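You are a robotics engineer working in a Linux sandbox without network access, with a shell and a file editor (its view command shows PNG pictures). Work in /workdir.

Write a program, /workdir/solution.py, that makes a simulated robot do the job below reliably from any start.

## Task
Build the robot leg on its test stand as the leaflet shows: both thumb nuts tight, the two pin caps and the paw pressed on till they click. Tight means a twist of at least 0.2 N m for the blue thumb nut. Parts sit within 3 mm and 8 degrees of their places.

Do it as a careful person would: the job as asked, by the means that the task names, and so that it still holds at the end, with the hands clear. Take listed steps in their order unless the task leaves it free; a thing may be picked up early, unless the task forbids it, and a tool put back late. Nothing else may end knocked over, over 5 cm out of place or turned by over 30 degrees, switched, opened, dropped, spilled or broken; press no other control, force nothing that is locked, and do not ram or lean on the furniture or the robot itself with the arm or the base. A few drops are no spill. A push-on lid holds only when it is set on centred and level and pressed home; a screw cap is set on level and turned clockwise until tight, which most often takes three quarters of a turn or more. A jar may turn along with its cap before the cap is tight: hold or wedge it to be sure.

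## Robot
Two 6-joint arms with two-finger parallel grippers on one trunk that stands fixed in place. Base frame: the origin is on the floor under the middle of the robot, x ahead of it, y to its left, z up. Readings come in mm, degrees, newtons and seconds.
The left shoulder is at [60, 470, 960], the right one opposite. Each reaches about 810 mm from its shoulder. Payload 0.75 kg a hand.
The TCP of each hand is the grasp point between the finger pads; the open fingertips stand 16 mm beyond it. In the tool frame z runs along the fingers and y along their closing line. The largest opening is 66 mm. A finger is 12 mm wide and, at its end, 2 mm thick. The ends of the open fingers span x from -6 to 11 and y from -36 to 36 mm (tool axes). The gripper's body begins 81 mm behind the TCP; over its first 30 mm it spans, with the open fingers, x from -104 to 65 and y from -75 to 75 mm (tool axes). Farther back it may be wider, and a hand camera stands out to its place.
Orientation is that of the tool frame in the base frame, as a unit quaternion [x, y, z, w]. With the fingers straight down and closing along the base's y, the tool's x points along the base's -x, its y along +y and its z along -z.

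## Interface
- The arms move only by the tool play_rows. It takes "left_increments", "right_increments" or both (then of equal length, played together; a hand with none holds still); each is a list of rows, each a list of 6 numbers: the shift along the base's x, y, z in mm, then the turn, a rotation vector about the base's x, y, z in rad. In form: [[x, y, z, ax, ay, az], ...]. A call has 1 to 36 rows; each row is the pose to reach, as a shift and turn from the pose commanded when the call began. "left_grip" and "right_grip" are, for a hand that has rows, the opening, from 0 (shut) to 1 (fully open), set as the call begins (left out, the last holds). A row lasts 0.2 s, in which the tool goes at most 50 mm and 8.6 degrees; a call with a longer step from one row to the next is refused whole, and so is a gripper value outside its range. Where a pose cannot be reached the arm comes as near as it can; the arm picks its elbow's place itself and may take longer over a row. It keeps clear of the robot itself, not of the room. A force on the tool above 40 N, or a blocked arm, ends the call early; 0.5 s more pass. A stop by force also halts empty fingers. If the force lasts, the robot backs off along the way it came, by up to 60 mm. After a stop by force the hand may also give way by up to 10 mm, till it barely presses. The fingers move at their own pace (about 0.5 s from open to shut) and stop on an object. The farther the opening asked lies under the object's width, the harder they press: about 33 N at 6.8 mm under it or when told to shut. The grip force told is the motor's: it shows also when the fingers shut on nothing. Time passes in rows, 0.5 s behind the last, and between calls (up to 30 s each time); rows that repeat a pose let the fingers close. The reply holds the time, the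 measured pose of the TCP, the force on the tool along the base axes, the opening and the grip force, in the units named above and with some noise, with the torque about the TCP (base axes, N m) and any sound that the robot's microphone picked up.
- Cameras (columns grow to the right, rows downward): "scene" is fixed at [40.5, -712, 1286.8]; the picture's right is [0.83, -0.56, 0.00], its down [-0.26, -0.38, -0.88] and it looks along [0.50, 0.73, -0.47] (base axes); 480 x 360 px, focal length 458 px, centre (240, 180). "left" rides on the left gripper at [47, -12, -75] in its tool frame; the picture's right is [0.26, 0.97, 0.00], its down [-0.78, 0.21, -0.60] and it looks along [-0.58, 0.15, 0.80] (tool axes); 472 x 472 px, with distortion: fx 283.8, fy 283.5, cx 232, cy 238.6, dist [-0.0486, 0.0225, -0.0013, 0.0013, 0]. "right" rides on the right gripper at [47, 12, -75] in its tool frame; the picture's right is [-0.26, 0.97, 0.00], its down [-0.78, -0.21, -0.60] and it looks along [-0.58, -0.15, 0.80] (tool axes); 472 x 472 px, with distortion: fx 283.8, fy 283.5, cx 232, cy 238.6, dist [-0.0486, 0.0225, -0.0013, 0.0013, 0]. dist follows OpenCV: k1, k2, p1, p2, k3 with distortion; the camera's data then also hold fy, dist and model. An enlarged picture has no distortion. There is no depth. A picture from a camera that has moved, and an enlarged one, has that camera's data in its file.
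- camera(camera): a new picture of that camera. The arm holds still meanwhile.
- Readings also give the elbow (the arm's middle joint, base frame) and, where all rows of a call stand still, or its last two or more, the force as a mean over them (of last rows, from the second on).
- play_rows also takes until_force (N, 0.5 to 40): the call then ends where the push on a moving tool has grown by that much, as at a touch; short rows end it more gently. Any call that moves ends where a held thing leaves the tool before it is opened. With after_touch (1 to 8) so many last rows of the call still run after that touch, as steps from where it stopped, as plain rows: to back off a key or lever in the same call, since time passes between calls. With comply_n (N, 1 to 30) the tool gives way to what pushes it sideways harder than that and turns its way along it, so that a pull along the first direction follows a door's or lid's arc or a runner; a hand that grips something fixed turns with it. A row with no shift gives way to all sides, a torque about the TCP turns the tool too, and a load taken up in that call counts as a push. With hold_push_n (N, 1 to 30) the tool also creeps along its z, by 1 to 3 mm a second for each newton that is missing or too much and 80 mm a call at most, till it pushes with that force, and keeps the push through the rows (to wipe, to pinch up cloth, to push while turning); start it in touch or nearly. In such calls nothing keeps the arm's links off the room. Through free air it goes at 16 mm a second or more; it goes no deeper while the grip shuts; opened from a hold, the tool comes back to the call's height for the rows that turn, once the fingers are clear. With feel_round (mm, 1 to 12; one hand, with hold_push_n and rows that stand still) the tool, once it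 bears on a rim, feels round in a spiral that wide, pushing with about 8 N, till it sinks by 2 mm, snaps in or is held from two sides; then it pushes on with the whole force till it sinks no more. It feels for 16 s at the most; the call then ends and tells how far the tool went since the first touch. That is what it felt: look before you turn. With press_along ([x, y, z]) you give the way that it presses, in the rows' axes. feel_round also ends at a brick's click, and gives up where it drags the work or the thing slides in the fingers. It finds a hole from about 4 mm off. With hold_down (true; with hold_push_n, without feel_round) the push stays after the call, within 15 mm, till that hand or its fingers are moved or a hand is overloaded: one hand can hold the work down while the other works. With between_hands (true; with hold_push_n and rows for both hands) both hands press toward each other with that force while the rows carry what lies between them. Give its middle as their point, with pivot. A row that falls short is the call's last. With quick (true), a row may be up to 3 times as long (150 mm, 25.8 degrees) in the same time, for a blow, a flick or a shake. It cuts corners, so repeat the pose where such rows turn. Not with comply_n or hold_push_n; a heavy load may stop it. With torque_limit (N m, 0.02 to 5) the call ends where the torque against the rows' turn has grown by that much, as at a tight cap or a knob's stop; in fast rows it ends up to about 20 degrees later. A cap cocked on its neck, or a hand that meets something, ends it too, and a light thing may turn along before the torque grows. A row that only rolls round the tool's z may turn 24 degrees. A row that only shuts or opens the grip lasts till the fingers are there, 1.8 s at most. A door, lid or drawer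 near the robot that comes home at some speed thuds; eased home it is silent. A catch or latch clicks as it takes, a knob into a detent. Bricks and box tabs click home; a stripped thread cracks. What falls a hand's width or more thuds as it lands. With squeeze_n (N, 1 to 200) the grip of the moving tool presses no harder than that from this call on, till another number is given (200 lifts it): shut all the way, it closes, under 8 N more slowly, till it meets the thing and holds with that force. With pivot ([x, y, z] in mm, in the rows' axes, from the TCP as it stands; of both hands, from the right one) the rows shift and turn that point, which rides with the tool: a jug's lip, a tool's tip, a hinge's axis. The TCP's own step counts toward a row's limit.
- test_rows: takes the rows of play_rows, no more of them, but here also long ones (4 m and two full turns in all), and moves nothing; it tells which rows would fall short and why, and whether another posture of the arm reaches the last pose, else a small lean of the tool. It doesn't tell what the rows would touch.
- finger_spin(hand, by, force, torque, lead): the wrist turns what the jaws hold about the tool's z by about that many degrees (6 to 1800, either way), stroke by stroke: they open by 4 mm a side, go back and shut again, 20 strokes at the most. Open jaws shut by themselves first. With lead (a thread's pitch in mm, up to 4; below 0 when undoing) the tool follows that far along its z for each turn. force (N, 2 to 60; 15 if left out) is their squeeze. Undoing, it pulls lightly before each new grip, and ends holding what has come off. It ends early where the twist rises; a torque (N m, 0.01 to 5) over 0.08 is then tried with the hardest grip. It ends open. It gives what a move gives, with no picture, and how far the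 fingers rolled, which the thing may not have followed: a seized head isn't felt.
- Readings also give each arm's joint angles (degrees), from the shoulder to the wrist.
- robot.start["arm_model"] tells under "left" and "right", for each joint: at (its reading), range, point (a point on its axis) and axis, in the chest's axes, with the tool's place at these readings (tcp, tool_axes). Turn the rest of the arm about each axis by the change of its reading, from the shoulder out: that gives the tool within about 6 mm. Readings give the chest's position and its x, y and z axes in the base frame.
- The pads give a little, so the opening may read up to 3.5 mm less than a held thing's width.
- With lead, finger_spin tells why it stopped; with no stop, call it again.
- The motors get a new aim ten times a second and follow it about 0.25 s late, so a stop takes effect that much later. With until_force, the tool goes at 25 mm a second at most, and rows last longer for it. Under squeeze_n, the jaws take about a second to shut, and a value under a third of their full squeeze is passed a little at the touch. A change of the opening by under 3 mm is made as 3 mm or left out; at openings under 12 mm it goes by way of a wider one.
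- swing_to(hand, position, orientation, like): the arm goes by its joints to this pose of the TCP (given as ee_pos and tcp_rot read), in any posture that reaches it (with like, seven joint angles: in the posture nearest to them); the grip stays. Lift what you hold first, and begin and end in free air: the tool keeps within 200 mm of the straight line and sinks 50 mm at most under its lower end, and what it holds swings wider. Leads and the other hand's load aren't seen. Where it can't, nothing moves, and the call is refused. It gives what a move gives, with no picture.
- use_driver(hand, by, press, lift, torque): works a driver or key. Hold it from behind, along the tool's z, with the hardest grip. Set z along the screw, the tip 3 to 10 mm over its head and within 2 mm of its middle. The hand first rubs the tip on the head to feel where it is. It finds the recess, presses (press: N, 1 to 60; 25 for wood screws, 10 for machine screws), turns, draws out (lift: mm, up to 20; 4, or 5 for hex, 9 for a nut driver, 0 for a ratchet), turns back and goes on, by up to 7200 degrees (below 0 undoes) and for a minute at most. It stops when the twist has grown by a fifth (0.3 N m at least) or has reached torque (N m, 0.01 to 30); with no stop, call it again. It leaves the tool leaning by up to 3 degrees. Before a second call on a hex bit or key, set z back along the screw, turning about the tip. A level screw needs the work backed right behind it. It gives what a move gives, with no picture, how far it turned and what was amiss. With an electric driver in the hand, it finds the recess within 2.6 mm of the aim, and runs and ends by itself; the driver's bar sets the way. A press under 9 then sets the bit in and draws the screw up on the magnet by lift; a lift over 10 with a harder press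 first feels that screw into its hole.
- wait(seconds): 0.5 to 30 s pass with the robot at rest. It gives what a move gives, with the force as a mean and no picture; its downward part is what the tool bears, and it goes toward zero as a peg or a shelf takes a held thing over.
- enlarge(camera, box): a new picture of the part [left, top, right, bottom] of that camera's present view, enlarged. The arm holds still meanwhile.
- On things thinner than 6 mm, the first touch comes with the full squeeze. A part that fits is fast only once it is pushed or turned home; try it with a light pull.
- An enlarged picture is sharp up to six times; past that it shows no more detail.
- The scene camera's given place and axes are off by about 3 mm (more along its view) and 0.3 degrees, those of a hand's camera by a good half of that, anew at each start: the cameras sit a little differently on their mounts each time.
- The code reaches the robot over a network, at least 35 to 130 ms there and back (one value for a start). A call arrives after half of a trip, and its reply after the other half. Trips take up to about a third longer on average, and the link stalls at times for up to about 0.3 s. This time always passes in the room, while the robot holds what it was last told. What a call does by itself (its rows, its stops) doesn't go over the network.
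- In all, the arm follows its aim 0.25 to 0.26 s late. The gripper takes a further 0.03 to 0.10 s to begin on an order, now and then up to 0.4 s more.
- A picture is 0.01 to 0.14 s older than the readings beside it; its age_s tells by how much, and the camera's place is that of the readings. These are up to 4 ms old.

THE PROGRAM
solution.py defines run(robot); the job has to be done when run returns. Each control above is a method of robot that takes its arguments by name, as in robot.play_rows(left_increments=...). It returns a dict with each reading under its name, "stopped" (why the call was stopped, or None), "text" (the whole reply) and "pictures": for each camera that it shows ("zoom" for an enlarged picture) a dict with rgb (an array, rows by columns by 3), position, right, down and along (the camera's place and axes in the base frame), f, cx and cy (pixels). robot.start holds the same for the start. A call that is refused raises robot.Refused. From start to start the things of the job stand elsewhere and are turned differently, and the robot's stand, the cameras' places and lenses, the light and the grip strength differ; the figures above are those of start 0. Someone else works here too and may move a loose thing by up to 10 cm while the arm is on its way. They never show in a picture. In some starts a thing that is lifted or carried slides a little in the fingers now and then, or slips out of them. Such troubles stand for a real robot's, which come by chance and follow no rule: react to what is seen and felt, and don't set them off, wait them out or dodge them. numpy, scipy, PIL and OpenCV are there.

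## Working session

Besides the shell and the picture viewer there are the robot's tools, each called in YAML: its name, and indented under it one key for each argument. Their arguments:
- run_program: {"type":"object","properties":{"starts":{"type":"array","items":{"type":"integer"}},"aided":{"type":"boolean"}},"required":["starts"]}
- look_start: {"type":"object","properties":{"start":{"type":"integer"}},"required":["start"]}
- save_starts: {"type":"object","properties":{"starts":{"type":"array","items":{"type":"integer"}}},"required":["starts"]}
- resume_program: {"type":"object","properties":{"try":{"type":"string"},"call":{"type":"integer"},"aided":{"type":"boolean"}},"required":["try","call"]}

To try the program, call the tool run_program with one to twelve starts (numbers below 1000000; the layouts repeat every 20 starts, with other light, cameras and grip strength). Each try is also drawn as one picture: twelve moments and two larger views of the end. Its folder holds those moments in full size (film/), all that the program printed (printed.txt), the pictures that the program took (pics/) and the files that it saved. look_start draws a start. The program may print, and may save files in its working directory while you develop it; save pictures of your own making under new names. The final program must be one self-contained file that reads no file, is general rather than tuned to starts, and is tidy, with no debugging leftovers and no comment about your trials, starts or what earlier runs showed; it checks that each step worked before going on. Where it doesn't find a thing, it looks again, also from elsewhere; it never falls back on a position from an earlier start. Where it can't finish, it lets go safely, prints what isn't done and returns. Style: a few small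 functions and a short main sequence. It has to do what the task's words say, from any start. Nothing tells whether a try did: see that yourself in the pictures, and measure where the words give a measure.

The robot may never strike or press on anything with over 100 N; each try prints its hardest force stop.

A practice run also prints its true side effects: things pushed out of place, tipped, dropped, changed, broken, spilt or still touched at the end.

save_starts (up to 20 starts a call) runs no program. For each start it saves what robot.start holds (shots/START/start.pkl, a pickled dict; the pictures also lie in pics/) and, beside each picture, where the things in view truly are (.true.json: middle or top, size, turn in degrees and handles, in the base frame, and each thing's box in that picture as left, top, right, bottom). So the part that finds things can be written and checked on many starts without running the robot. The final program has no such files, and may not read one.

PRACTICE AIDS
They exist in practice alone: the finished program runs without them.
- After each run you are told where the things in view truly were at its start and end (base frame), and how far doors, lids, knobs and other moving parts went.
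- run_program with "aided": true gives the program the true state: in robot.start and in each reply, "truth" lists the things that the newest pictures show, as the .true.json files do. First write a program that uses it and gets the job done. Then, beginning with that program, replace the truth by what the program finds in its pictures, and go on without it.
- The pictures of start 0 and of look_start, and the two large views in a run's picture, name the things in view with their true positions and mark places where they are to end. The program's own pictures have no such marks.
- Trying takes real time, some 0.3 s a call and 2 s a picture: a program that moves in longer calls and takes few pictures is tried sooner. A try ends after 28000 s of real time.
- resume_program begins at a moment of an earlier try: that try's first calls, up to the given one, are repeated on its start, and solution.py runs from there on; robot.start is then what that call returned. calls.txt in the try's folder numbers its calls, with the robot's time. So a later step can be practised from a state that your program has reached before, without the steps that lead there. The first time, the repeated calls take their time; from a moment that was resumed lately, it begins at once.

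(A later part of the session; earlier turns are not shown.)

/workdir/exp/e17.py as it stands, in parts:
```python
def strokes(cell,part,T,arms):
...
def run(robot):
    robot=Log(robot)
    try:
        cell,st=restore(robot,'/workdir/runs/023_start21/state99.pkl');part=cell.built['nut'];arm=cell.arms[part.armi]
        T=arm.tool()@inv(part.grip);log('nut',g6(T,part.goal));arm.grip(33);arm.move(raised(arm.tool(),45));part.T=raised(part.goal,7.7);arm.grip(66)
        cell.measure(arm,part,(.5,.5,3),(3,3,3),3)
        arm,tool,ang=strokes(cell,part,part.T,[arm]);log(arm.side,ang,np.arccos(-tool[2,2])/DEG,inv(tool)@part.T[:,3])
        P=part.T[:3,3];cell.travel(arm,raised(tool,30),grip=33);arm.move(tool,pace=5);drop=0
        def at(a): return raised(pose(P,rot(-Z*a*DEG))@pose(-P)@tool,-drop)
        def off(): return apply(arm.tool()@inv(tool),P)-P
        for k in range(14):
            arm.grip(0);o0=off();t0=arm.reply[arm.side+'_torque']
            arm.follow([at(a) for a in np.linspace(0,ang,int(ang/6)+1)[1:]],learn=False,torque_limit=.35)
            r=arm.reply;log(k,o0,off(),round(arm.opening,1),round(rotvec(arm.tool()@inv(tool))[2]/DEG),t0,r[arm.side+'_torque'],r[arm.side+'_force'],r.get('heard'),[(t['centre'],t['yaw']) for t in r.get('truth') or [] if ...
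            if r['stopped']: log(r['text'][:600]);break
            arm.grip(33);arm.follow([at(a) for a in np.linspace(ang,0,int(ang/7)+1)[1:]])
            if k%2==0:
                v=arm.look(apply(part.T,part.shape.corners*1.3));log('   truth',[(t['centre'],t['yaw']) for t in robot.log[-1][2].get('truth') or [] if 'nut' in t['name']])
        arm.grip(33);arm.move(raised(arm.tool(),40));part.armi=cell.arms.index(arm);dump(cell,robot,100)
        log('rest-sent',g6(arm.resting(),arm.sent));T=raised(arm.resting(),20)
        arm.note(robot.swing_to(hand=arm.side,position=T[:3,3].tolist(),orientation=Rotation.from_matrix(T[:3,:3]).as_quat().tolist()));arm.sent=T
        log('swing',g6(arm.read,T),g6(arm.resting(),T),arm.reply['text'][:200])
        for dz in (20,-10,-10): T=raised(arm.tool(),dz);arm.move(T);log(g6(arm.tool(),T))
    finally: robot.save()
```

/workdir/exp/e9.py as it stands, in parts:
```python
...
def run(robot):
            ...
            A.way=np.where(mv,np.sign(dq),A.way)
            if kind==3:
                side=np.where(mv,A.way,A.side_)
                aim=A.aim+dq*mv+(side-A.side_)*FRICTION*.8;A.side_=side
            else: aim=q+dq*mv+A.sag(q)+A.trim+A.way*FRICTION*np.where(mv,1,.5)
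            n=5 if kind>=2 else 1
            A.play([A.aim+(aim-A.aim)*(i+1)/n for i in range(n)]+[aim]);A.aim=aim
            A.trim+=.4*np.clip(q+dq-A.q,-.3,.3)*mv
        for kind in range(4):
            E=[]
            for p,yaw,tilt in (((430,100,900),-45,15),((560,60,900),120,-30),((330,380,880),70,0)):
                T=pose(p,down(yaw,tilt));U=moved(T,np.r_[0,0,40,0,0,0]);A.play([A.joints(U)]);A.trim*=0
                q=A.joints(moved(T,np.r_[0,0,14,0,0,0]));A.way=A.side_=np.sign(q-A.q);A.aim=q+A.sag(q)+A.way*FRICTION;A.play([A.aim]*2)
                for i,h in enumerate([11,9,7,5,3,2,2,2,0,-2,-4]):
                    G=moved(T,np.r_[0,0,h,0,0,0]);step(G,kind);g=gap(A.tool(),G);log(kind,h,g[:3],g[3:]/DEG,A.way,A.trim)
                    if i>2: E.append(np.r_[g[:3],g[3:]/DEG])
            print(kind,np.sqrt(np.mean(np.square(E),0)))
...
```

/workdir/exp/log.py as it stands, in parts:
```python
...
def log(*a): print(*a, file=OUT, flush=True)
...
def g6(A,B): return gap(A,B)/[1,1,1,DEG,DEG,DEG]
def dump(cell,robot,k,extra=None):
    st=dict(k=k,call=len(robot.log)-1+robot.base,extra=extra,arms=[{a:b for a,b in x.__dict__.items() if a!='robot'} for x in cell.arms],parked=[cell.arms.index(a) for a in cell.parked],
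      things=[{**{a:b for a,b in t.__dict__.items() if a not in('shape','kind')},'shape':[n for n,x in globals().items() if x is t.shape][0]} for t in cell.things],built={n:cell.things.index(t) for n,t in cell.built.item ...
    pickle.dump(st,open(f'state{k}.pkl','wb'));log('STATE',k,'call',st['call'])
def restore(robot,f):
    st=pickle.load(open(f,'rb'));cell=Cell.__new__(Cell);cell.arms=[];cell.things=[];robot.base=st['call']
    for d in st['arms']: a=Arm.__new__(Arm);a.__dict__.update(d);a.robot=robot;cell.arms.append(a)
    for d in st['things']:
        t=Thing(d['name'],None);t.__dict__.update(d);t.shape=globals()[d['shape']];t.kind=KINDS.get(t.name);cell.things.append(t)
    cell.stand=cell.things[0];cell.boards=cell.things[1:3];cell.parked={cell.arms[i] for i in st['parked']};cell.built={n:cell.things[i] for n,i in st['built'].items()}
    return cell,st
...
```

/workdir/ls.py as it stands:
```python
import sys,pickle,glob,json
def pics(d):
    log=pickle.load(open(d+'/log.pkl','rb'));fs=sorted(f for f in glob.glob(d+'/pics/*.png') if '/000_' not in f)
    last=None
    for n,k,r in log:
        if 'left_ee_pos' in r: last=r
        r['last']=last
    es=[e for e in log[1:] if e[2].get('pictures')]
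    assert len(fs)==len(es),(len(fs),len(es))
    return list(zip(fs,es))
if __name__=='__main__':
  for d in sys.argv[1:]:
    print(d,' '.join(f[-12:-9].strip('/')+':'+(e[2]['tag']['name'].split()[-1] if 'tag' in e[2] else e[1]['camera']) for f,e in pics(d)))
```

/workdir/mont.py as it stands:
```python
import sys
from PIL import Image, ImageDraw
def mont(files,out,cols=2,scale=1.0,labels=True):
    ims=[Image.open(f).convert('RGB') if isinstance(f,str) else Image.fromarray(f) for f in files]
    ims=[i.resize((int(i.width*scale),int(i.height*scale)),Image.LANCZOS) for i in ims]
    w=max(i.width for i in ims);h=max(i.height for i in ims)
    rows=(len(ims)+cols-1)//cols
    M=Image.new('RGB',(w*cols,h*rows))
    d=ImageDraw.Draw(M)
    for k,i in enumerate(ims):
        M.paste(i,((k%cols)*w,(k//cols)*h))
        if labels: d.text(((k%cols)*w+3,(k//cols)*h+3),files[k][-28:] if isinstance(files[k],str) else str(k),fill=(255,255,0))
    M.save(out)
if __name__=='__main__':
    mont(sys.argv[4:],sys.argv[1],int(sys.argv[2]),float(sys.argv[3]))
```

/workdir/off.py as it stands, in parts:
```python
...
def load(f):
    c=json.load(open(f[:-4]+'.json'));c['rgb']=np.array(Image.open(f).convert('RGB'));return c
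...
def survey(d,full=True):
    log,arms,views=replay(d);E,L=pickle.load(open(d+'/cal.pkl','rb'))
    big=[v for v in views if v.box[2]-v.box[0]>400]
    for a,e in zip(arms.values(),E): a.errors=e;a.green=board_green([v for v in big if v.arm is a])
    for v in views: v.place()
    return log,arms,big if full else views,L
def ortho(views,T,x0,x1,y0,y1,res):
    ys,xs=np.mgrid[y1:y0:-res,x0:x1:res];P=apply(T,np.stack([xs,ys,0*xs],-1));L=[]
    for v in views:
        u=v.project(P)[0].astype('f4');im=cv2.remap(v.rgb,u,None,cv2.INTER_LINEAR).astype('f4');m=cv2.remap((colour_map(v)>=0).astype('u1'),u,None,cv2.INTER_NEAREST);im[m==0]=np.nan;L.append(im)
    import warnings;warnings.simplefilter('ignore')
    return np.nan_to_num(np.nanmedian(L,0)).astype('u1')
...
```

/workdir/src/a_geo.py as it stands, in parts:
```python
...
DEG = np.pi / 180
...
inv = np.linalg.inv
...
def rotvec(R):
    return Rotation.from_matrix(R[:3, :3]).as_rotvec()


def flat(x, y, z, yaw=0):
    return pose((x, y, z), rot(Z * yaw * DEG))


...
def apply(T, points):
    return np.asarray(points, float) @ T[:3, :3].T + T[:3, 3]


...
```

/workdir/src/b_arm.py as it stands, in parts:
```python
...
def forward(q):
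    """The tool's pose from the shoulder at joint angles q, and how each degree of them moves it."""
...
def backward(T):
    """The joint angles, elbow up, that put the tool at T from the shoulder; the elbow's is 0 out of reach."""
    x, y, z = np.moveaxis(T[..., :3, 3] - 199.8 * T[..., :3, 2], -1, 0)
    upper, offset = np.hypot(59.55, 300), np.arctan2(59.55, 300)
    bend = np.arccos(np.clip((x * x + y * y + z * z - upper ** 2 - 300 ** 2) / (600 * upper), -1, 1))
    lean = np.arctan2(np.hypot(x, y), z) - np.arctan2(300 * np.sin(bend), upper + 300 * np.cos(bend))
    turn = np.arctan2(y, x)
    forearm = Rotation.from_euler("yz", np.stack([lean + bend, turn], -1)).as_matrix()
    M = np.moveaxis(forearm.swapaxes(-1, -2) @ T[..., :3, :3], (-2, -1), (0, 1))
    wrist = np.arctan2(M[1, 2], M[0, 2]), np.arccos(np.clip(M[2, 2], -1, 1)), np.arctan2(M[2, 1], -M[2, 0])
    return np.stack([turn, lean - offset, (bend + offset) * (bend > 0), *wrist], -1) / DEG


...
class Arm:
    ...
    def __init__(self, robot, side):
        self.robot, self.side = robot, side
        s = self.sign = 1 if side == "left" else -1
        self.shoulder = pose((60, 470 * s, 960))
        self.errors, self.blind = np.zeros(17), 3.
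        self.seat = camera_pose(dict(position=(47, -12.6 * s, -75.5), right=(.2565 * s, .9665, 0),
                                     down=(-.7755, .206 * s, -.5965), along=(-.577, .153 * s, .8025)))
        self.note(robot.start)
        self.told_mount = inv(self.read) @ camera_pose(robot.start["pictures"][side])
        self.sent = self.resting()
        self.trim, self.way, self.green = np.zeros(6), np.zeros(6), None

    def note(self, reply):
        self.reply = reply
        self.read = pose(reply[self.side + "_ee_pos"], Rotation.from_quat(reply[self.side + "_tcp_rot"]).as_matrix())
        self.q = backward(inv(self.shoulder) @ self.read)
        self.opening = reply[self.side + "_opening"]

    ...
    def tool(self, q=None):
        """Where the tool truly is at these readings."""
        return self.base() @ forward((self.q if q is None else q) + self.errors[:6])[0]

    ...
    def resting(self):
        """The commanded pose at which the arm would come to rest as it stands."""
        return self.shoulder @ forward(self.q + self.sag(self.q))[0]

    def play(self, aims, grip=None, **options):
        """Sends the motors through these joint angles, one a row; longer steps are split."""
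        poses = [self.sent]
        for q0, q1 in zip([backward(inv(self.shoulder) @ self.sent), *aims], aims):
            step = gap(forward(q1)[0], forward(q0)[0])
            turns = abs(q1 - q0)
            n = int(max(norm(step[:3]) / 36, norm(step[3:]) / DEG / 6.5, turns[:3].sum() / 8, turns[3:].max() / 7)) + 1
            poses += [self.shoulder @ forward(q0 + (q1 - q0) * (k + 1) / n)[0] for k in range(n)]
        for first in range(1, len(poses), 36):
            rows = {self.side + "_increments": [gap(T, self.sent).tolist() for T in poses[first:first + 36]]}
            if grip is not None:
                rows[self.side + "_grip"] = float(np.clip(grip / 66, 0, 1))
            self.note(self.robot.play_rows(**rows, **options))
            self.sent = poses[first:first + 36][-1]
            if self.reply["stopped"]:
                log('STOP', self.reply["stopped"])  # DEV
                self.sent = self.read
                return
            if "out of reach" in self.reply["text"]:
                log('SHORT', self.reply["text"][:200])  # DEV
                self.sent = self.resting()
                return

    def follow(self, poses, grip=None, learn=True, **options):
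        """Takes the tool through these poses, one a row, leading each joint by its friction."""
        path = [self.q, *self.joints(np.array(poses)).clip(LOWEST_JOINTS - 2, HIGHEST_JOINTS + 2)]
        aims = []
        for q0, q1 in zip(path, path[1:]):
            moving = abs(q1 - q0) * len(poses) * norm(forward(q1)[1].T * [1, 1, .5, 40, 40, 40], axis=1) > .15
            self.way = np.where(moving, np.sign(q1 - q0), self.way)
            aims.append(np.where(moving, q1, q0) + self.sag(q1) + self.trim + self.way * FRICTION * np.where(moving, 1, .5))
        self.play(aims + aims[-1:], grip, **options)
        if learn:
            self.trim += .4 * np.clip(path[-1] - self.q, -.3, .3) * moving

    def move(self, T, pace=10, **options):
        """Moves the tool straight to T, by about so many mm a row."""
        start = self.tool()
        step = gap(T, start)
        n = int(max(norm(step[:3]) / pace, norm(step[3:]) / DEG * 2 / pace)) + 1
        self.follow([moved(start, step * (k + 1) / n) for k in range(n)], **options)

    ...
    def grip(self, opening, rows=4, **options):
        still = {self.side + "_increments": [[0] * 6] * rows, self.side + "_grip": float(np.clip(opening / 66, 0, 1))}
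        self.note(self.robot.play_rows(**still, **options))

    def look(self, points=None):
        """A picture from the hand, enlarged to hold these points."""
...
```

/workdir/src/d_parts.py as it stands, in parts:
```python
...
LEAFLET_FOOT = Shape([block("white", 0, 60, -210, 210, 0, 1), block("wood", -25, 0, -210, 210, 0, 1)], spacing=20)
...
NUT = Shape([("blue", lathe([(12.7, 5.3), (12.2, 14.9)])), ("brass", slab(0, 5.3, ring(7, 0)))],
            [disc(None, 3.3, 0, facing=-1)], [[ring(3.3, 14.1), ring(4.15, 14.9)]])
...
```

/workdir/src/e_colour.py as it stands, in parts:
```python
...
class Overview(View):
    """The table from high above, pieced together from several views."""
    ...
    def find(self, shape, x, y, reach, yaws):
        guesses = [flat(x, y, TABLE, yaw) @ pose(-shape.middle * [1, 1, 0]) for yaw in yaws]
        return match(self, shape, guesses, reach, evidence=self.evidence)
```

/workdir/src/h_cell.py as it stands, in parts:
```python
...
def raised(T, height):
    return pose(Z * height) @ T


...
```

resume_program:
  try: "023_start21"
  call: 451
  aided: true

```text
start 21: the program crashed; ended at 837 s after 4 calls; force stops 0; side effects: none; picture: runs/024_start21/film.png
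truly, at the start (base frame, mm): leg test stand middle [477.0, 41.0, 782.0], turned -1.0 degrees; dark thigh frame middle [348.0, 420.0, 776.0], turned -94.0 degrees; purple knee servo middle [385.0, -98.0, 773.0], turned -143.0 degrees; orange crank middle [475.0, -144.0, 761.0], turned -58.0 degrees; small knee bearing middle [491.0, -213.0, 754.0], turned 115.0 degrees; small knee bearing middle [304.0, -62.0, 743.0], turned 165.0 degrees; pale shin middle [537.0, 403.0, 765.0], turned -54.0 degrees; orange link rod middle [406.0, 415.0, 762.0], turned -94.0 degrees; aluminium spacer middle [318.0, -249.0, 761.0], turned -108.0 degrees; aluminium spacer middle [470.0, -96.0, 761.0], turned 89.0 degrees; white thigh cover middle [462.0, 411.0, 762.0], turned -94.0 degrees; white pin cap middle [357.0, -172.0, 756.0], turned 108.0 degrees; white pin cap middle [319.0, -285.0, 756.0], turned -19.0 degrees; blue thumb nut middle [610.0, -64.0, 747.0], turned -162.0 degrees; blue thumb nut middle [562.0, -189.0, 758.0], turned -102.0 degrees; black rubber paw middle [495.0, -290.0, 760.0], turned 139.0 degrees
truly, at the end (base frame, mm): leg test stand middle [477.0, 41.0, 782.0], turned -1.0 degrees; dark thigh frame middle [439.0, 59.0, 795.0], turned -1.0 degrees; purple knee servo middle [397.0, 61.0, 781.0], turned -1.0 degrees; orange crank middle [402.0, 72.0, 805.0], turned -1.0 degrees; pale shin middle [556.0, 36.0, 802.0], turned -1.0 degrees; orange link rod middle [453.0, 85.0, 806.0], turned -1.0 degrees; aluminium spacer middle [355.0, 61.0, 796.0], turned 111.0 degrees; white thigh cover middle [439.0, 59.0, 809.0], turned -1.0 degrees; white pin cap middle [396.0, 86.0, 815.0], turned -46.0 degrees; white pin cap middle [511.0, 84.0, 816.0], turned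 135.0 degrees; blue thumb nut middle [355.0, 61.0, 825.0], turned -136.0 degrees; blue thumb nut middle [562.0, -189.0, 758.0], turned -102.0 degrees; black rubber paw middle [495.0, -290.0, 760.0], turned 139.0 degrees; leg fittings board middle [455.0, -195.0, 753.0], turned -90.0 degrees; leg leaflet middle [735.0, 100.0, 873.0], turned -90.0 degrees; leg frame board middle [450.0, 412.0, 753.0], turned -94.0 degrees
Traceback (most recent call last):
  File "solution.py", line 1201, in run
    arm,tool,ang=strokes(cell,part,part.T,[arm]);log(arm.side,ang,np.arccos(-tool[2,2])/DEG,inv(tool)@part.T[:,3])
                 ~~~~~~~^^^^^^^^^^^^^^^^^^^^^^^^
  File "solution.py", line 1187, in strokes
    cost=strain(arm,tools)+crowd+kind.costs[grips];q=arm.joints(tools)
         ~~~~~~^^^^^^^^^^^
  File "solution.py", line 822, in strain
    q = arm.joints(pose(Z * rise) @ T)
  File "solution.py", line 235, in joints
    return backward(inv(self.base()) @ T) - self.errors[:6]
           ~~~~~~~~^^^^^^^^^^^^^^^^^^^^^^
  File "solution.py", line 190, in backward
    forearm = Rotation.from_euler("yz", np.stack([lean + bend, turn], -1)).as_matrix()
              ~~~~~~~~~~~~~~~~~~~^^^^^^^^^^^^^^^^^^^^^^^^^^^^^^^^^^^^^^^^^
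  File "scipy/spatial/transform/_rotation.pyx", line 1428, in scipy.spatial.transform._rotation.Rotation.from_euler
  File "scipy/spatial/transform/_rotation.pyx", line 541, in scipy.spatial.transform._rotation._format_angles
ValueError: Expected `angles` to be at most 2-dimensional with width equal to number of axes specified, got (36, 182, 2) for shape
```

```bash
cd /workdir && sed 's/  */ /g; s/\[ /[/g; s/ \]/]/g; s/ None//g' runs/024*/out.txt | cut -c1-260 | head -60
```

```text
nut [0.3 -0.7 7.7 -0. 0.1 0.1]
#1 measure nut 0.6 218 [0.1 0.2 -0.6 2.3 2.6 -0.8]
```

```bash
cd /workdir && python - <<'EOF'
s=open('src/b_arm.py').read()
s=s.replace('''    forearm = Rotation.from_euler("yz", np.stack([lean + bend, turn], -1)).as_matrix()
    M = np.moveaxis(forearm.swapaxes(-1, -2) @ T[..., :3, :3], (-2, -1), (0, 1))
''','''    x, y, z = np.moveaxis(T[..., :3, :3], (-2, -1), (0, 1))
    x, y = x * np.cos(turn) + y * np.sin(turn), y * np.cos(turn) - x * np.sin(turn)
    x, z = x * np.cos(lean + bend) - z * np.sin(lean + bend), z * np.cos(lean + bend) + x * np.sin(lean + bend)
''').replace("np.arctan2(M[1, 2], M[0, 2]), np.arccos(np.clip(M[2, 2], -1, 1)), np.arctan2(M[2, 1], -M[2, 0])","np.arctan2(y[2], x[2]), np.arccos(np.clip(z[2], -1, 1)), np.arctan2(z[1], -z[0])")
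open('src/b_arm.py','w').write(s)
EOF
python -c "
from off import *
q=np.array([30,20,70,-40,50,100.]);print(backward(forward(q)[0]),backward(np.array([[forward(q)[0]]*2]*3)).shape)"; sed -i 's/raised(part.goal,7.7)/raised(part.goal,5.5)/' exp/e17.py; ./mk e17
```

```text
[ 30.  20.  70. -40.  50. 100.] (3, 2, 6)
```

resume_program:
  try: "023_start21"
  call: 451
  aided: true

```text
start 21: the program ran to its end; ended at 1192 s after 105 calls; force stops 0; side effects: none; picture: runs/025_start21/film.png
truly, at the start (base frame, mm): leg test stand middle [477.0, 41.0, 782.0], turned -1.0 degrees; dark thigh frame middle [348.0, 420.0, 776.0], turned -94.0 degrees; purple knee servo middle [385.0, -98.0, 773.0], turned -143.0 degrees; orange crank middle [475.0, -144.0, 761.0], turned -58.0 degrees; small knee bearing middle [491.0, -213.0, 754.0], turned 115.0 degrees; small knee bearing middle [304.0, -62.0, 743.0], turned 165.0 degrees; pale shin middle [537.0, 403.0, 765.0], turned -54.0 degrees; orange link rod middle [406.0, 415.0, 762.0], turned -94.0 degrees; aluminium spacer middle [318.0, -249.0, 761.0], turned -108.0 degrees; aluminium spacer middle [470.0, -96.0, 761.0], turned 89.0 degrees; white thigh cover middle [462.0, 411.0, 762.0], turned -94.0 degrees; white pin cap middle [357.0, -172.0, 756.0], turned 108.0 degrees; white pin cap middle [319.0, -285.0, 756.0], turned -19.0 degrees; blue thumb nut middle [610.0, -64.0, 747.0], turned -162.0 degrees; blue thumb nut middle [562.0, -189.0, 758.0], turned -102.0 degrees; black rubber paw middle [495.0, -290.0, 760.0], turned 139.0 degrees
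truly, at the end (base frame, mm): leg test stand middle [477.0, 41.0, 782.0], turned -1.0 degrees; dark thigh frame middle [438.0, 59.0, 795.0], turned -1.0 degrees; purple knee servo middle [397.0, 61.0, 781.0], turned -1.0 degrees; orange crank middle [402.0, 72.0, 805.0], turned -2.0 degrees; pale shin middle [555.0, 36.0, 802.0], turned -1.0 degrees; orange link rod middle [453.0, 85.0, 806.0], turned -1.0 degrees; aluminium spacer middle [355.0, 61.0, 796.0], turned 111.0 degrees; white thigh cover middle [439.0, 59.0, 809.0], turned -1.0 degrees; white pin cap middle [395.0, 86.0, 815.0], turned -46.0 degrees; white pin cap middle [510.0, 83.0, 816.0], turned 135.0 degrees; blue thumb nut middle [355.0, 61.0, 820.0], turned -61.0 degrees; blue thumb nut middle [562.0, -189.0, 758.0], turned -102.0 degrees; leg fittings board middle [455.0, -195.0, 753.0], turned -90.0 degrees; leg leaflet middle [735.0, 100.0, 873.0], turned -90.0 degrees; leg frame board middle [450.0, 412.0, 753.0], turned -94.0 degrees
```

```bash
cd /workdir && sed 's/  */ /g; s/\[ /[/g; s/ \]/]/g; s/ None//g' runs/025*/out.txt | cut -c1-260 | head -60
```

```text
nut [0.3 -0.7 7.7 -0. 0.1 0.1]
#1 measure nut 0.57 215 [0.1 0.2 1.5 2.5 2.5 0.3]
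right 150 30.000000000000004 [8. 0. 16.7 1.]
0 [-0.1 -0.8 -3.8] [0.4 -1.3 -3.8] 24.8 -150 [0.16, -0.11, -0.05] [-0.08, 0.03, 0.13] [-2.7, -11.6, -2.5] [([355.0, 60.0, 825.0], 75.0)]
 truth [([355.0, 60.0, 825.0], 75.0), ([562.0, -189.0, 758.0], -102.0)]
1 [0. -0.7 -0.9] [0.3 -1.2 -1.3] 24.8 -150 [0.0, -0.03, -0.07] [-0.15, 0.12, 0.14] [-4.2, -11.9, 1.3] [([355.0, 60.0, 825.0], -74.0)]
2 [-0.2 -0.4 -1.] [0.7 -1.1 -1.4] 24.8 -150 [-0.13, 0.05, -0.02] [0.07, -0.14, 0.12] [-2.4, -12.9, 0.0] [([355.0, 61.0, 824.0], 137.0)]
 truth [([355.0, 61.0, 824.0], 137.0), ([562.0, -189.0, 758.0], -102.0)]
3 [-0.1 -0. -0.2] [0.9 -0.8 -0.7] 24.8 -150 [-0.2, -0.01, 0.03] [0.29, -0.14, 0.13] [-3.6, -13.1, 1.1] [([355.0, 61.0, 824.0], -12.0)]
4 [0. -1.1 -1.] [0.5 -0.9 -1.6] 24.8 -150 [-0.03, -0.05, -0.03] [0.14, -0.08, 0.12] [-4.3, -13.0, 1.8] [([355.0, 60.0, 823.0], -161.0)]
 truth [([355.0, 60.0, 823.0], -161.0), ([562.0, -189.0, 758.0], -102.0)]
5 [0.2 -1.1 -1.5] [0.1 -0.9 -1.9] 24.5 -150 [-0.06, -0.01, -0.08] [-0.01, -0.04, 0.11] [-3.4, -11.6, -0.5] [([355.0, 60.0, 823.0], 51.0)]
6 [-0.2 -0.5 0.] [0.9 -1.2 -0.7] 24.5 -150 [-0.09, 0.03, -0.04] [0.25, -0.1, 0.09] [-3.8, -13.3, 0.7] [([355.0, 60.0, 822.0], -97.0)]
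 truth [([355.0, 60.0, 822.0], -97.0), ([562.0, -189.0, 758.0], -102.0)]
7 [0.2 -0.3 -1.4] [0.4 -0.7 -1.7] 24.2 -150 [-0.27, 0.1, -0.02] [0.19, 0.11, 0.14] [-3.3, -13.1, 0.9] [([355.0, 61.0, 822.0], 115.0)]
8 [0.2 -0.7 -0.7] [0.2 -0.8 -1.] 24.2 -150 [-0.02, -0.05, -0.08] [-0.22, -0.04, 0.13] [-4.0, -11.4, -0.7] [([355.0, 61.0, 822.0], -33.0)]
 truth [([355.0, 61.0, 822.0], -33.0), ([562.0, -189.0, 758.0], -102.0)]
9 [-0.6 -0.1 -0.8] [1.1 -1.3 -1.1] 24.2 -151 [-0.3, 0.16, -0.04] [-0.1, -0.07, 0.1] [-3.8, -14.1, 1.0] [([355.0, 61.0, 821.0], 178.0)]
10 [-0.4 0. -0.6] [0.9 -0.8 -1.1] 24.2 -151 [-0.23, 0.08, -0.04] [-0.02, 0.16, 0.1] [-3.4, -12.4, 0.4] [([355.0, 61.0, 821.0], 28.0)]
 truth [([355.0, 61.0, 821.0], 28.0), ([562.0, -189.0, 758.0], -102.0)]
11 [0. -0.3 -0.] [0.6 -0.7 -0.6] 24.2 -150 [0.17, 0.06, -0.04] [0.09, -0.1, 0.13] [-3.3, -12.0, 0.2] [([355.0, 61.0, 820.0], -122.0)]
12 [0.1 -0.3 -1.2] [0.6 -0.6 -1.4] 24.2 -150 [-0.07, 0.02, -0.08] [-0.03, -0.2, 0.13] [-2.5, -11.8, -0.5] [([355.0, 61.0, 820.0], 88.0)]
 truth [([355.0, 61.0, 820.0], 88.0), ([562.0, -189.0, 758.0], -102.0)]
13 [0.5 -0.7 0.1] [-0.1 -0.4 -0.5] 24.2 -150 [-0.06, -0.01, -0.08] [-0.17, 0.08, 0.11] [-2.6, -12.1, 0.4] [([355.0, 61.0, 820.0], -61.0)]
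STATE 100 call 552
rest-sent [-1.1 -0.3 -13.6 -0.9 0.8 0.1]
swing [-1.7 -3.5 -18.3 -1.7 1. 0.2] [-0.4 -0.5 0.6 0. -0. 0.2] time_s: 1188.5
left_ee_pos: [278.3, 435.1, 1120.9]
left_tcp_rot: [-0.01, 1.0, -0.024, -0.007]
left_force: [0.0, 0.4, 0.8]
left_torque: [-0.02, 0.04, 0.01]
left_opening: 65.7
left_grip_force: 0.1
left_
[-1.3 -1.9 -6. -0.6 0.5 -0.]
[-1.1 -1.4 -1.3 -0.6 0.4 -0.]
[-0.6 -0.7 -1.8 -0.1 0.2 0.2]
```

```bash
cd /workdir && python - <<'EOF'
s=open('exp/e17.py').read()
a=s.index("        cell,st=restore");b=s.index("        arm,tool,ang=")
s=s[:a]+"        cell,st=restore(robot,'/workdir/runs/025_start21/state100.pkl');part=cell.built['nut'];arm=cell.arms[part.armi];part.T=raised(part.goal,.3)\n"+s[b:]
s=s.replace("range(14)","range(4)").replace("if r['stopped']: log(r['text'][:600]);break","if r['stopped']:\n                log(r['stopped'],'|',r['text'][-150:]);arm.grip(0,3);log('  hold',arm.reply[arm.side+'_torque'],arm.reply.get(arm.side+'_mean torque'),list(arm.reply));break")
a=s.index("        arm.grip(33);arm.move(raised(arm.tool(),40))");b=s.index("    finally")
s=s[:a]+'''        arm.grip(33);log('open',off(),g6(arm.resting(),arm.sent));arm.note(robot.play_rows(**{arm.side+'_increments':[[0,0,z,0,0,0] for z in (10,20,30,40,50,45,40,35,30,30)]}));arm.sent=raised(arm.sent,30);log('lifted',g6(arm.resting(),arm.sent))
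        T=raised(arm.resting(),10)
        arm.note(robot.swing_to(hand=arm.side,position=T[:3,3].tolist(),orientation=Rotation.from_matrix(T[:3,:3]).as_quat().tolist()));arm.sent=T
        log('swing',g6(arm.resting(),T));arm.note(robot.play_rows(**{arm.side+'_increments':[[0,0,z,0,0,0] for z in (10,20,15,10,5,0,0)]}));log('after',g6(arm.resting(),T))
        v=arm.look(apply(part.T,part.shape.corners*1.3));log('   truth',[t for t in robot.log[-1][2].get('truth') or [] if 'nut' in t['name']][:1]);dump(cell,robot,101)
'''+s[b:]
open('exp/e18.py','w').write(s)
EOF
./mk e18
```

```text
(no output)
```

resume_program:
  try: "025_start21"
  call: 552
  aided: true

```text
start 21: the program ran to its end; ended at 1212 s after 11 calls; force stops 0; side effects: none; picture: runs/026_start21/film.png
truly, at the start (base frame, mm): leg test stand middle [477.0, 41.0, 782.0], turned -1.0 degrees; dark thigh frame middle [348.0, 420.0, 776.0], turned -94.0 degrees; purple knee servo middle [385.0, -98.0, 773.0], turned -143.0 degrees; orange crank middle [475.0, -144.0, 761.0], turned -58.0 degrees; small knee bearing middle [491.0, -213.0, 754.0], turned 115.0 degrees; small knee bearing middle [304.0, -62.0, 743.0], turned 165.0 degrees; pale shin middle [537.0, 403.0, 765.0], turned -54.0 degrees; orange link rod middle [406.0, 415.0, 762.0], turned -94.0 degrees; aluminium spacer middle [318.0, -249.0, 761.0], turned -108.0 degrees; aluminium spacer middle [470.0, -96.0, 761.0], turned 89.0 degrees; white thigh cover middle [462.0, 411.0, 762.0], turned -94.0 degrees; white pin cap middle [357.0, -172.0, 756.0], turned 108.0 degrees; white pin cap middle [319.0, -285.0, 756.0], turned -19.0 degrees; blue thumb nut middle [610.0, -64.0, 747.0], turned -162.0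 degrees; blue thumb nut middle [562.0, -189.0, 758.0], turned -102.0 degrees; black rubber paw middle [495.0, -290.0, 760.0], turned 139.0 degrees
truly, at the end (base frame, mm): leg test stand middle [477.0, 41.0, 782.0], turned -1.0 degrees; dark thigh frame middle [438.0, 59.0, 795.0], turned -1.0 degrees; purple knee servo middle [397.0, 61.0, 781.0], turned -1.0 degrees; orange crank middle [402.0, 72.0, 805.0], turned -2.0 degrees; pale shin middle [555.0, 36.0, 802.0], turned -1.0 degrees; orange link rod middle [453.0, 85.0, 806.0], turned -1.0 degrees; aluminium spacer middle [355.0, 61.0, 796.0], turned 111.0 degrees; white thigh cover middle [439.0, 59.0, 809.0], turned -1.0 degrees; white pin cap middle [395.0, 86.0, 815.0], turned -46.0 degrees; white pin cap middle [510.0, 83.0, 816.0], turned 135.0 degrees; blue thumb nut middle [355.0, 61.0, 819.0], turned -172.0 degrees; blue thumb nut middle [562.0, -189.0, 758.0], turned -102.0 degrees; black rubber paw middle [495.0, -290.0, 760.0], turned 139.0 degrees; leg fittings board middle [455.0, -195.0, 753.0], turned -90.0 degrees; leg leaflet middle [735.0, 100.0, 873.0], turned -90.0 degrees; leg frame board middle [450.0, 412.0, 753.0], turned -94.0 degrees
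```

```bash
cd /workdir && sed 's/  */ /g; s/\[ /[/g; s/ \]/]/g; s/ None//g' runs/026*/out.txt | cut -c1-560 | head -60
```

```text
right 150 30.000000000000004 [8. 0. 18.7 1.]
STOP stopped in row 34 (right hand): the torque grew by the amount asked; the commanded pose is now the measured one
0 [0.2 -0.4 -1.2] [0.3 -0.5 -1.3] 24.5 -114 [-0.11, -0.07, -0.03] [-0.04, 0.05, -0.3] [0.2, 4.1, 3.1] [([355.0, 61.0, 819.0], -172.0)]
stopped in row 34 (right hand): the torque grew by the amount asked; the commanded pose is now the measured one | 1.0, 0.0001], [-0.0001, -0.0001, 1.0]]
stopped in row 34 (right hand): the torque grew by the amount asked; the commanded pose is now the measured one
 hold [0.08, -0.02, -0.14] ['stopped', 'text', 'time_s', 'left_ee_pos', 'left_tcp_rot', 'left_force', 'left_mean force', 'left_torque', 'left_opening', 'left_grip_force', 'left_joint angles', 'left_elbow', 'right_ee_pos', 'right_tcp_rot', 'right_force', 'right_mean force', 'right_torque', 'right_opening', 'right_grip_force', 'right_joint angles', 'right_elbow', "right joints allow a turn about the tool's z of", 'chest position', 'chest axes', 'truth', 'pictures']
open [-1.1 1.1 -1.7] [1.3 7.2 19.2 2.2 -0.7 0.7]
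lifted [1.7 8.5 25. 2.6 -0.9 1.1]
swing [-0.7 -2.5 -9.5 -0.9 0.5 -0.3]
after [-0. 1.3 4.3 0.4 -0. -0.]
 truth [{'name': 'blue thumb nut', 'centre': [355.0, 61.0, 819.0], 'size': [26.0, 26.0, 15.0], 'yaw': -172.0, 'tilt': 0, 'foot_top_z': [812.0, 827.0]}]
STATE 101 call 563
```

```bash
cd /workdir
python - <<'EOF'
s=open('/workdir/src/b_arm.py').read()
a=s.index('            if self.reply["stopped"]:');b=s.index('    def follow')
s=s[:a]+'''            if self.reply["stopped"] or "out of reach" in self.reply["text"]:
                log('STOP', self.reply["stopped"] or self.reply["text"][:200])  # DEV
                self.sent, self.adrift = self.resting(), True
                return

    def anchor(self):
        """A call that ends early leaves the commanded pose unsure; in free air this makes it known again."""
        if self.adrift:
            self.note(self.robot.swing_to(hand=self.side, position=self.sent[:3, 3].tolist(),
                                          orientation=Rotation.from_matrix(self.sent[:3, :3]).as_quat().tolist(),
                                          like=self.reply[self.side + "_joint angles"]))
            self.adrift = False

'''+s[b:]
s=s.replace("self.sent = self.resting()\n        self.trim","self.sent, self.adrift = self.resting(), False\n        self.trim")
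open('/workdir/src/b_arm.py','w').write(s)
s=open('/workdir/exp/e18.py').read()
s=s.replace("025_start21/state100","026_start21/state101")
a=s.index("        for k in range(4)");b=s.index("    finally")
s=s[:a]+'''        arm.move(at(20),pace=5);arm.grip(0);a0=20
        def tr(): return [t['yaw'] for t in arm.reply.get('truth') or [] if 'nut' in t['name']][:1]
        for a in (21,22,23,25,28,32,40,50,70,69,67,64,60,55,50,40,20):
            arm.follow([at(x) for x in np.linspace(a0,a,int(abs(a-a0)/2)+2)[1:]],learn=False);a0=a;r=arm.reply
            log(a,round(-rotvec(arm.tool()@inv(tool))[2]/DEG,1),r[arm.side+'_torque'][2],tr(),r.get('heard'),arm.opening)
        arm.grip(33);arm.move(raised(arm.tool(),40));arm.adrift=True;arm.anchor();log(arm.reply['text'][:100])
'''+s[b:]
open('/workdir/exp/e18.py','w').write(s)
EOF
./mk e18
```

```text
(no output)
```

resume_program:
  try: "026_start21"
  call: 563
  aided: true

```text
start 21: the program ran to its end; ended at 1256 s after 25 calls; force stops 0; side effects: none; picture: runs/027_start21/film.png
truly, at the start (base frame, mm): leg test stand middle [477.0, 41.0, 782.0], turned -1.0 degrees; dark thigh frame middle [348.0, 420.0, 776.0], turned -94.0 degrees; purple knee servo middle [385.0, -98.0, 773.0], turned -143.0 degrees; orange crank middle [475.0, -144.0, 761.0], turned -58.0 degrees; small knee bearing middle [491.0, -213.0, 754.0], turned 115.0 degrees; small knee bearing middle [304.0, -62.0, 743.0], turned 165.0 degrees; pale shin middle [537.0, 403.0, 765.0], turned -54.0 degrees; orange link rod middle [406.0, 415.0, 762.0], turned -94.0 degrees; aluminium spacer middle [318.0, -249.0, 761.0], turned -108.0 degrees; aluminium spacer middle [470.0, -96.0, 761.0], turned 89.0 degrees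; white thigh cover middle [462.0, 411.0, 762.0], turned -94.0 degrees; white pin cap middle [357.0, -172.0, 756.0], turned 108.0 degrees; white pin cap middle [319.0, -285.0, 756.0], turned -19.0 degrees; blue thumb nut middle [610.0, -64.0, 747.0], turned -162.0 degrees; blue thumb nut middle [562.0, -189.0, 758.0], turned -102.0 degrees; black rubber paw middle [495.0, -290.0, 760.0], turned 139.0 degrees
truly, at the end (base frame, mm): leg test stand middle [476.0, 41.0, 782.0], turned -1.0 degrees; dark thigh frame middle [438.0, 59.0, 795.0], turned -1.0 degrees; purple knee servo middle [396.0, 60.0, 781.0], turned -1.0 degrees; orange crank middle [402.0, 71.0, 805.0], turned -2.0 degrees; pale shin middle [555.0, 36.0, 802.0], turned -1.0 degrees; orange link rod middle [453.0, 85.0, 806.0], turned -1.0 degrees; aluminium spacer middle [355.0, 61.0, 796.0], turned 111.0 degrees; white thigh cover middle [438.0, 59.0, 809.0], turned -1.0 degrees; white pin cap middle [395.0, 86.0, 815.0], turned -46.0 degrees; white pin cap middle [510.0, 83.0, 816.0], turned 135.0 degrees; blue thumb nut middle [355.0, 60.0, 819.0], turned -144.0 degrees; blue thumb nut middle [562.0, -189.0, 758.0], turned -102.0 degrees; leg fittings board middle [455.0, -195.0, 753.0], turned -90.0 degrees; leg leaflet middle [735.0, 100.0, 873.0], turned -90.0 degrees; leg frame board middle [450.0, 412.0, 753.0], turned -94.0 degrees
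```

```bash
cd /workdir && sed 's/  */ /g; s/\[ /[/g; s/ \]/]/g; s/ None//g' runs/027*/out.txt | cut -c1-260 | head -60
```

```text
right 150 30.000000000000004 [8. 0. 18.7 1.]
21 20.4 0.28 [-172.0] 24.2
22 21.6 0.38 [-172.0] 24.2
23 22.5 0.33 [-172.0] 24.2
25 24.3 0.33 [-172.0] 24.2
28 27.2 0.37 [-173.0] 24.5
32 31.3 0.29 [-173.0] 24.8
40 39.5 0.29 [-174.0] 24.8
50 49.7 0.25 [-174.0] 24.5
70 69.5 0.28 [-175.0] 24.8
69 69.0 -0.17 [-175.0] 24.8
67 67.6 -0.18 [-175.0] 24.8
64 64.1 -0.23 [-174.0] 24.8
60 60.2 -0.16 [-174.0] 24.5
55 55.1 -0.13 [-174.0] 24.2
50 50.5 -0.27 [-173.0] 24.2
40 40.1 -0.31 [-164.0] 24.2
20 20.4 -0.2 [-144.0] 24.2
time_s: 1255.7
left_ee_pos: [278.3, 434.9, 1120.9]
left_tcp_rot: [-0.01, 1.0, -0.024, -0.008]
left_f
```

```bash
cd /workdir && python - <<'EOF'
s=open('/workdir/exp/e18.py').read()
a=s.index("        arm.move(at(20)");b=s.index("    finally")
s=s[:a]+'''        def tr(): return [t['yaw'] for t in arm.reply.get('truth') or [] if 'nut' in t['name']][:1]
        for lim,grip,rate in ((.03,33,6),(.08,33,6),(.25,0,6),(.35,0,6),(.35,0,2),(.45,0,6),(.55,0,6),(.7,0,6),(1.,0,6),(.35,0,6),(.35,0,-6),(.2,0,-6)):
            arm.grip(33);arm.move(at(20 if rate>0 else 100),pace=10,learn=False);arm.grip(grip)
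            arm.follow([at(x) for x in np.arange(*((20,100) if rate>0 else (100,20)),rate)[1:]],learn=False,torque_limit=lim);r=arm.reply
            log(lim,grip,rate,round(-rotvec(arm.tool()@inv(tool))[2]/DEG,1),r[arm.side+'_torque'][2],tr(),r.get('heard'),arm.opening,off(),r[arm.side+'_grip_force'])
        arm.grip(33);arm.move(raised(arm.tool(),40))
'''+s[b:]
open('/workdir/exp/e18.py','w').write(s)
EOF
./mk e18
```

```text
(no output)
```

resume_program:
  try: "026_start21"
  call: 563
  aided: true

```text
start 21: the program ran to its end; ended at 1368 s after 53 calls; force stops 0; side effects: none; picture: runs/028_start21/film.png
truly, at the start (base frame, mm): leg test stand middle [477.0, 41.0, 782.0], turned -1.0 degrees; dark thigh frame middle [348.0, 420.0, 776.0], turned -94.0 degrees; purple knee servo middle [385.0, -98.0, 773.0], turned -143.0 degrees; orange crank middle [475.0, -144.0, 761.0], turned -58.0 degrees; small knee bearing middle [491.0, -213.0, 754.0], turned 115.0 degrees; small knee bearing middle [304.0, -62.0, 743.0], turned 165.0 degrees; pale shin middle [537.0, 403.0, 765.0], turned -54.0 degrees; orange link rod middle [406.0, 415.0, 762.0], turned -94.0 degrees; aluminium spacer middle [318.0, -249.0, 761.0], turned -108.0 degrees; aluminium spacer middle [470.0, -96.0, 761.0], turned 89.0 degrees; white thigh cover middle [462.0, 411.0, 762.0], turned -94.0 degrees; white pin cap middle [357.0, -172.0, 756.0], turned 108.0 degrees; white pin cap middle [319.0, -285.0, 756.0], turned -19.0 degrees; blue thumb nut middle [610.0, -64.0, 747.0], turned -162.0 degrees; blue thumb nut middle [562.0, -189.0, 758.0], turned -102.0 degrees; black rubber paw middle [495.0, -290.0, 760.0], turned 139.0 degrees
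truly, at the end (base frame, mm): leg test stand middle [476.0, 41.0, 782.0], turned -1.0 degrees; dark thigh frame middle [437.0, 59.0, 795.0], turned -1.0 degrees; purple knee servo middle [396.0, 60.0, 781.0], turned -1.0 degrees; orange crank middle [401.0, 71.0, 805.0], turned -1.0 degrees; pale shin middle [554.0, 36.0, 802.0], turned -1.0 degrees; orange link rod middle [452.0, 85.0, 806.0], turned -1.0 degrees; aluminium spacer middle [354.0, 60.0, 796.0], turned 111.0 degrees; white thigh cover middle [438.0, 58.0, 809.0], turned -1.0 degrees; white pin cap middle [394.0, 85.0, 815.0], turned -46.0 degrees; white pin cap middle [509.0, 83.0, 816.0], turned 135.0 degrees; blue thumb nut middle [354.0, 60.0, 819.0], turned 179.0 degrees; blue thumb nut middle [562.0, -189.0, 758.0], turned -102.0 degrees; black rubber paw middle [495.0, -290.0, 760.0], turned 139.0 degrees; leg fittings board middle [455.0, -195.0, 753.0], turned -90.0 degrees; leg leaflet middle [735.0, 100.0, 873.0], turned -90.0 degrees; leg frame board middle [450.0, 412.0, 753.0], turned -94.0 degrees
```

```bash
cd /workdir && sed 's/  */ /g; s/\[ /[/g; s/ \]/]/g; s/ None//g' runs/028*/out.txt | cut -c1-100 | grep -v STOP| head -60
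```

```text
right 150 30.000000000000004 [8. 0. 18.7 1.]
0.03 33 6 97.9 0.05 [-172.0] 33.2 [-0.5 1.4 5.2] 0.1
0.08 33 6 97.8 0.07 [-172.0] 33.2 [0.6 1.2 5.1] 0.0
0.25 0 6 22.0 -0.2 [-172.0] 24.5 [-0.6 0.9 3.5] 33.3
0.35 0 6 25.2 -0.2 [-172.0] 24.5 [-0.9 1.1 0.3] 33.2
0.35 0 2 24.5 -0.18 [-172.0] 24.2 [-0.7 0.7 -0.2] 32.9
0.45 0 6 96.8 0.36 [-176.0] 24.8 [-0.4 -1.3 -0.4] 33.3
0.55 0 6 96.8 0.34 [-178.0] 24.8 [-0.6 -1.7 0.2] 33.0
0.7 0 6 97.0 0.35 [180.0] 24.5 [-0.2 -1.5 -0.] 32.7
1.0 0 6 96.6 0.28 [178.0] 24.5 [0.2 -1.2 -1.3] 33.4
0.35 0 6 34.6 -0.15 [178.0] 24.5 [-1. 0.6 -0.5] 32.6
0.35 0 -6 87.9 0.17 [179.0] 24.2 [0.1 -0.5 0.8] 32.8
0.2 0 -6 90.6 0.18 [179.0] 24.2 [0.2 -0.6 -0.7] 32.6
```

```bash
cd /workdir
cat > t_ov.py <<'EOF'
from off import *
ims=[]
for s in (20,23,34,39):
    log,arms,views,L=survey(f'runs/013_start{s}')
    im=ortho(views,flat(0,0,750,-90),-640,460,200,860,1.5);ims.append(im)
    t=pickle.load(open(f'shots/{s%20}/tr.pkl','rb'));t=t.values() if isinstance(t,dict) else t
    print(s,[(x['centre'],x['size'],x['yaw']) for x in t if 'leaflet' in x['name']],Overview(views).find(LEAFLET_FOOT, 720, 110, 130, range(-15, 16, 5))[0][1][:2,3])
cv2.imwrite('v/a.png',np.vstack([np.hstack(ims[:2]),np.hstack(ims[2:])])[...,::-1])
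EOF
python t_ov.py; python - <<'EOF'
import pickle
for s in range(20):
    t=pickle.load(open(f'/workdir/shots/{s}/tr.pkl','rb'));t=t.values() if isinstance(t,dict) else t
    print(s,*[f"{x['name'].split()[-1][:4]} {x['centre'][0]:.0f},{x['centre'][1]:.0f},{x['yaw']:.0f}" for x in t if x['name'].split()[-1] in('leaflet','stand')],end=' | ')
EOF
```

```text
20 [] [682.5  98. ]
23 [] [678.5  165.99]
34 [] [678.5 114. ]
39 [] [630.51  54.01]
0 stan 461,93,134 | 1 stan 477,41,-1 | 2 stan 469,106,-42 | 3 stan 471,170,-172 | 4 stan 470,60,-86 | 5 stan 505,104,-89 | 6 stan 450,103,171 | 7 stan 391,108,-86 | 8 stan 420,67,-166 | 9 stan 437,15,-1 | 10 stan 395,67,-19 | 11 stan 487,150,-82 | 12 stan 457,69,-22 | 13 stan 545,35,-168 | 14 stan 515,50,-90 | 15 stan 489,105,-90 | 16 stan 460,72,-168 | 17 stan 488,167,-3 | 18 stan 519,81,-16 | 19 stan 439,69,-167 | 
```

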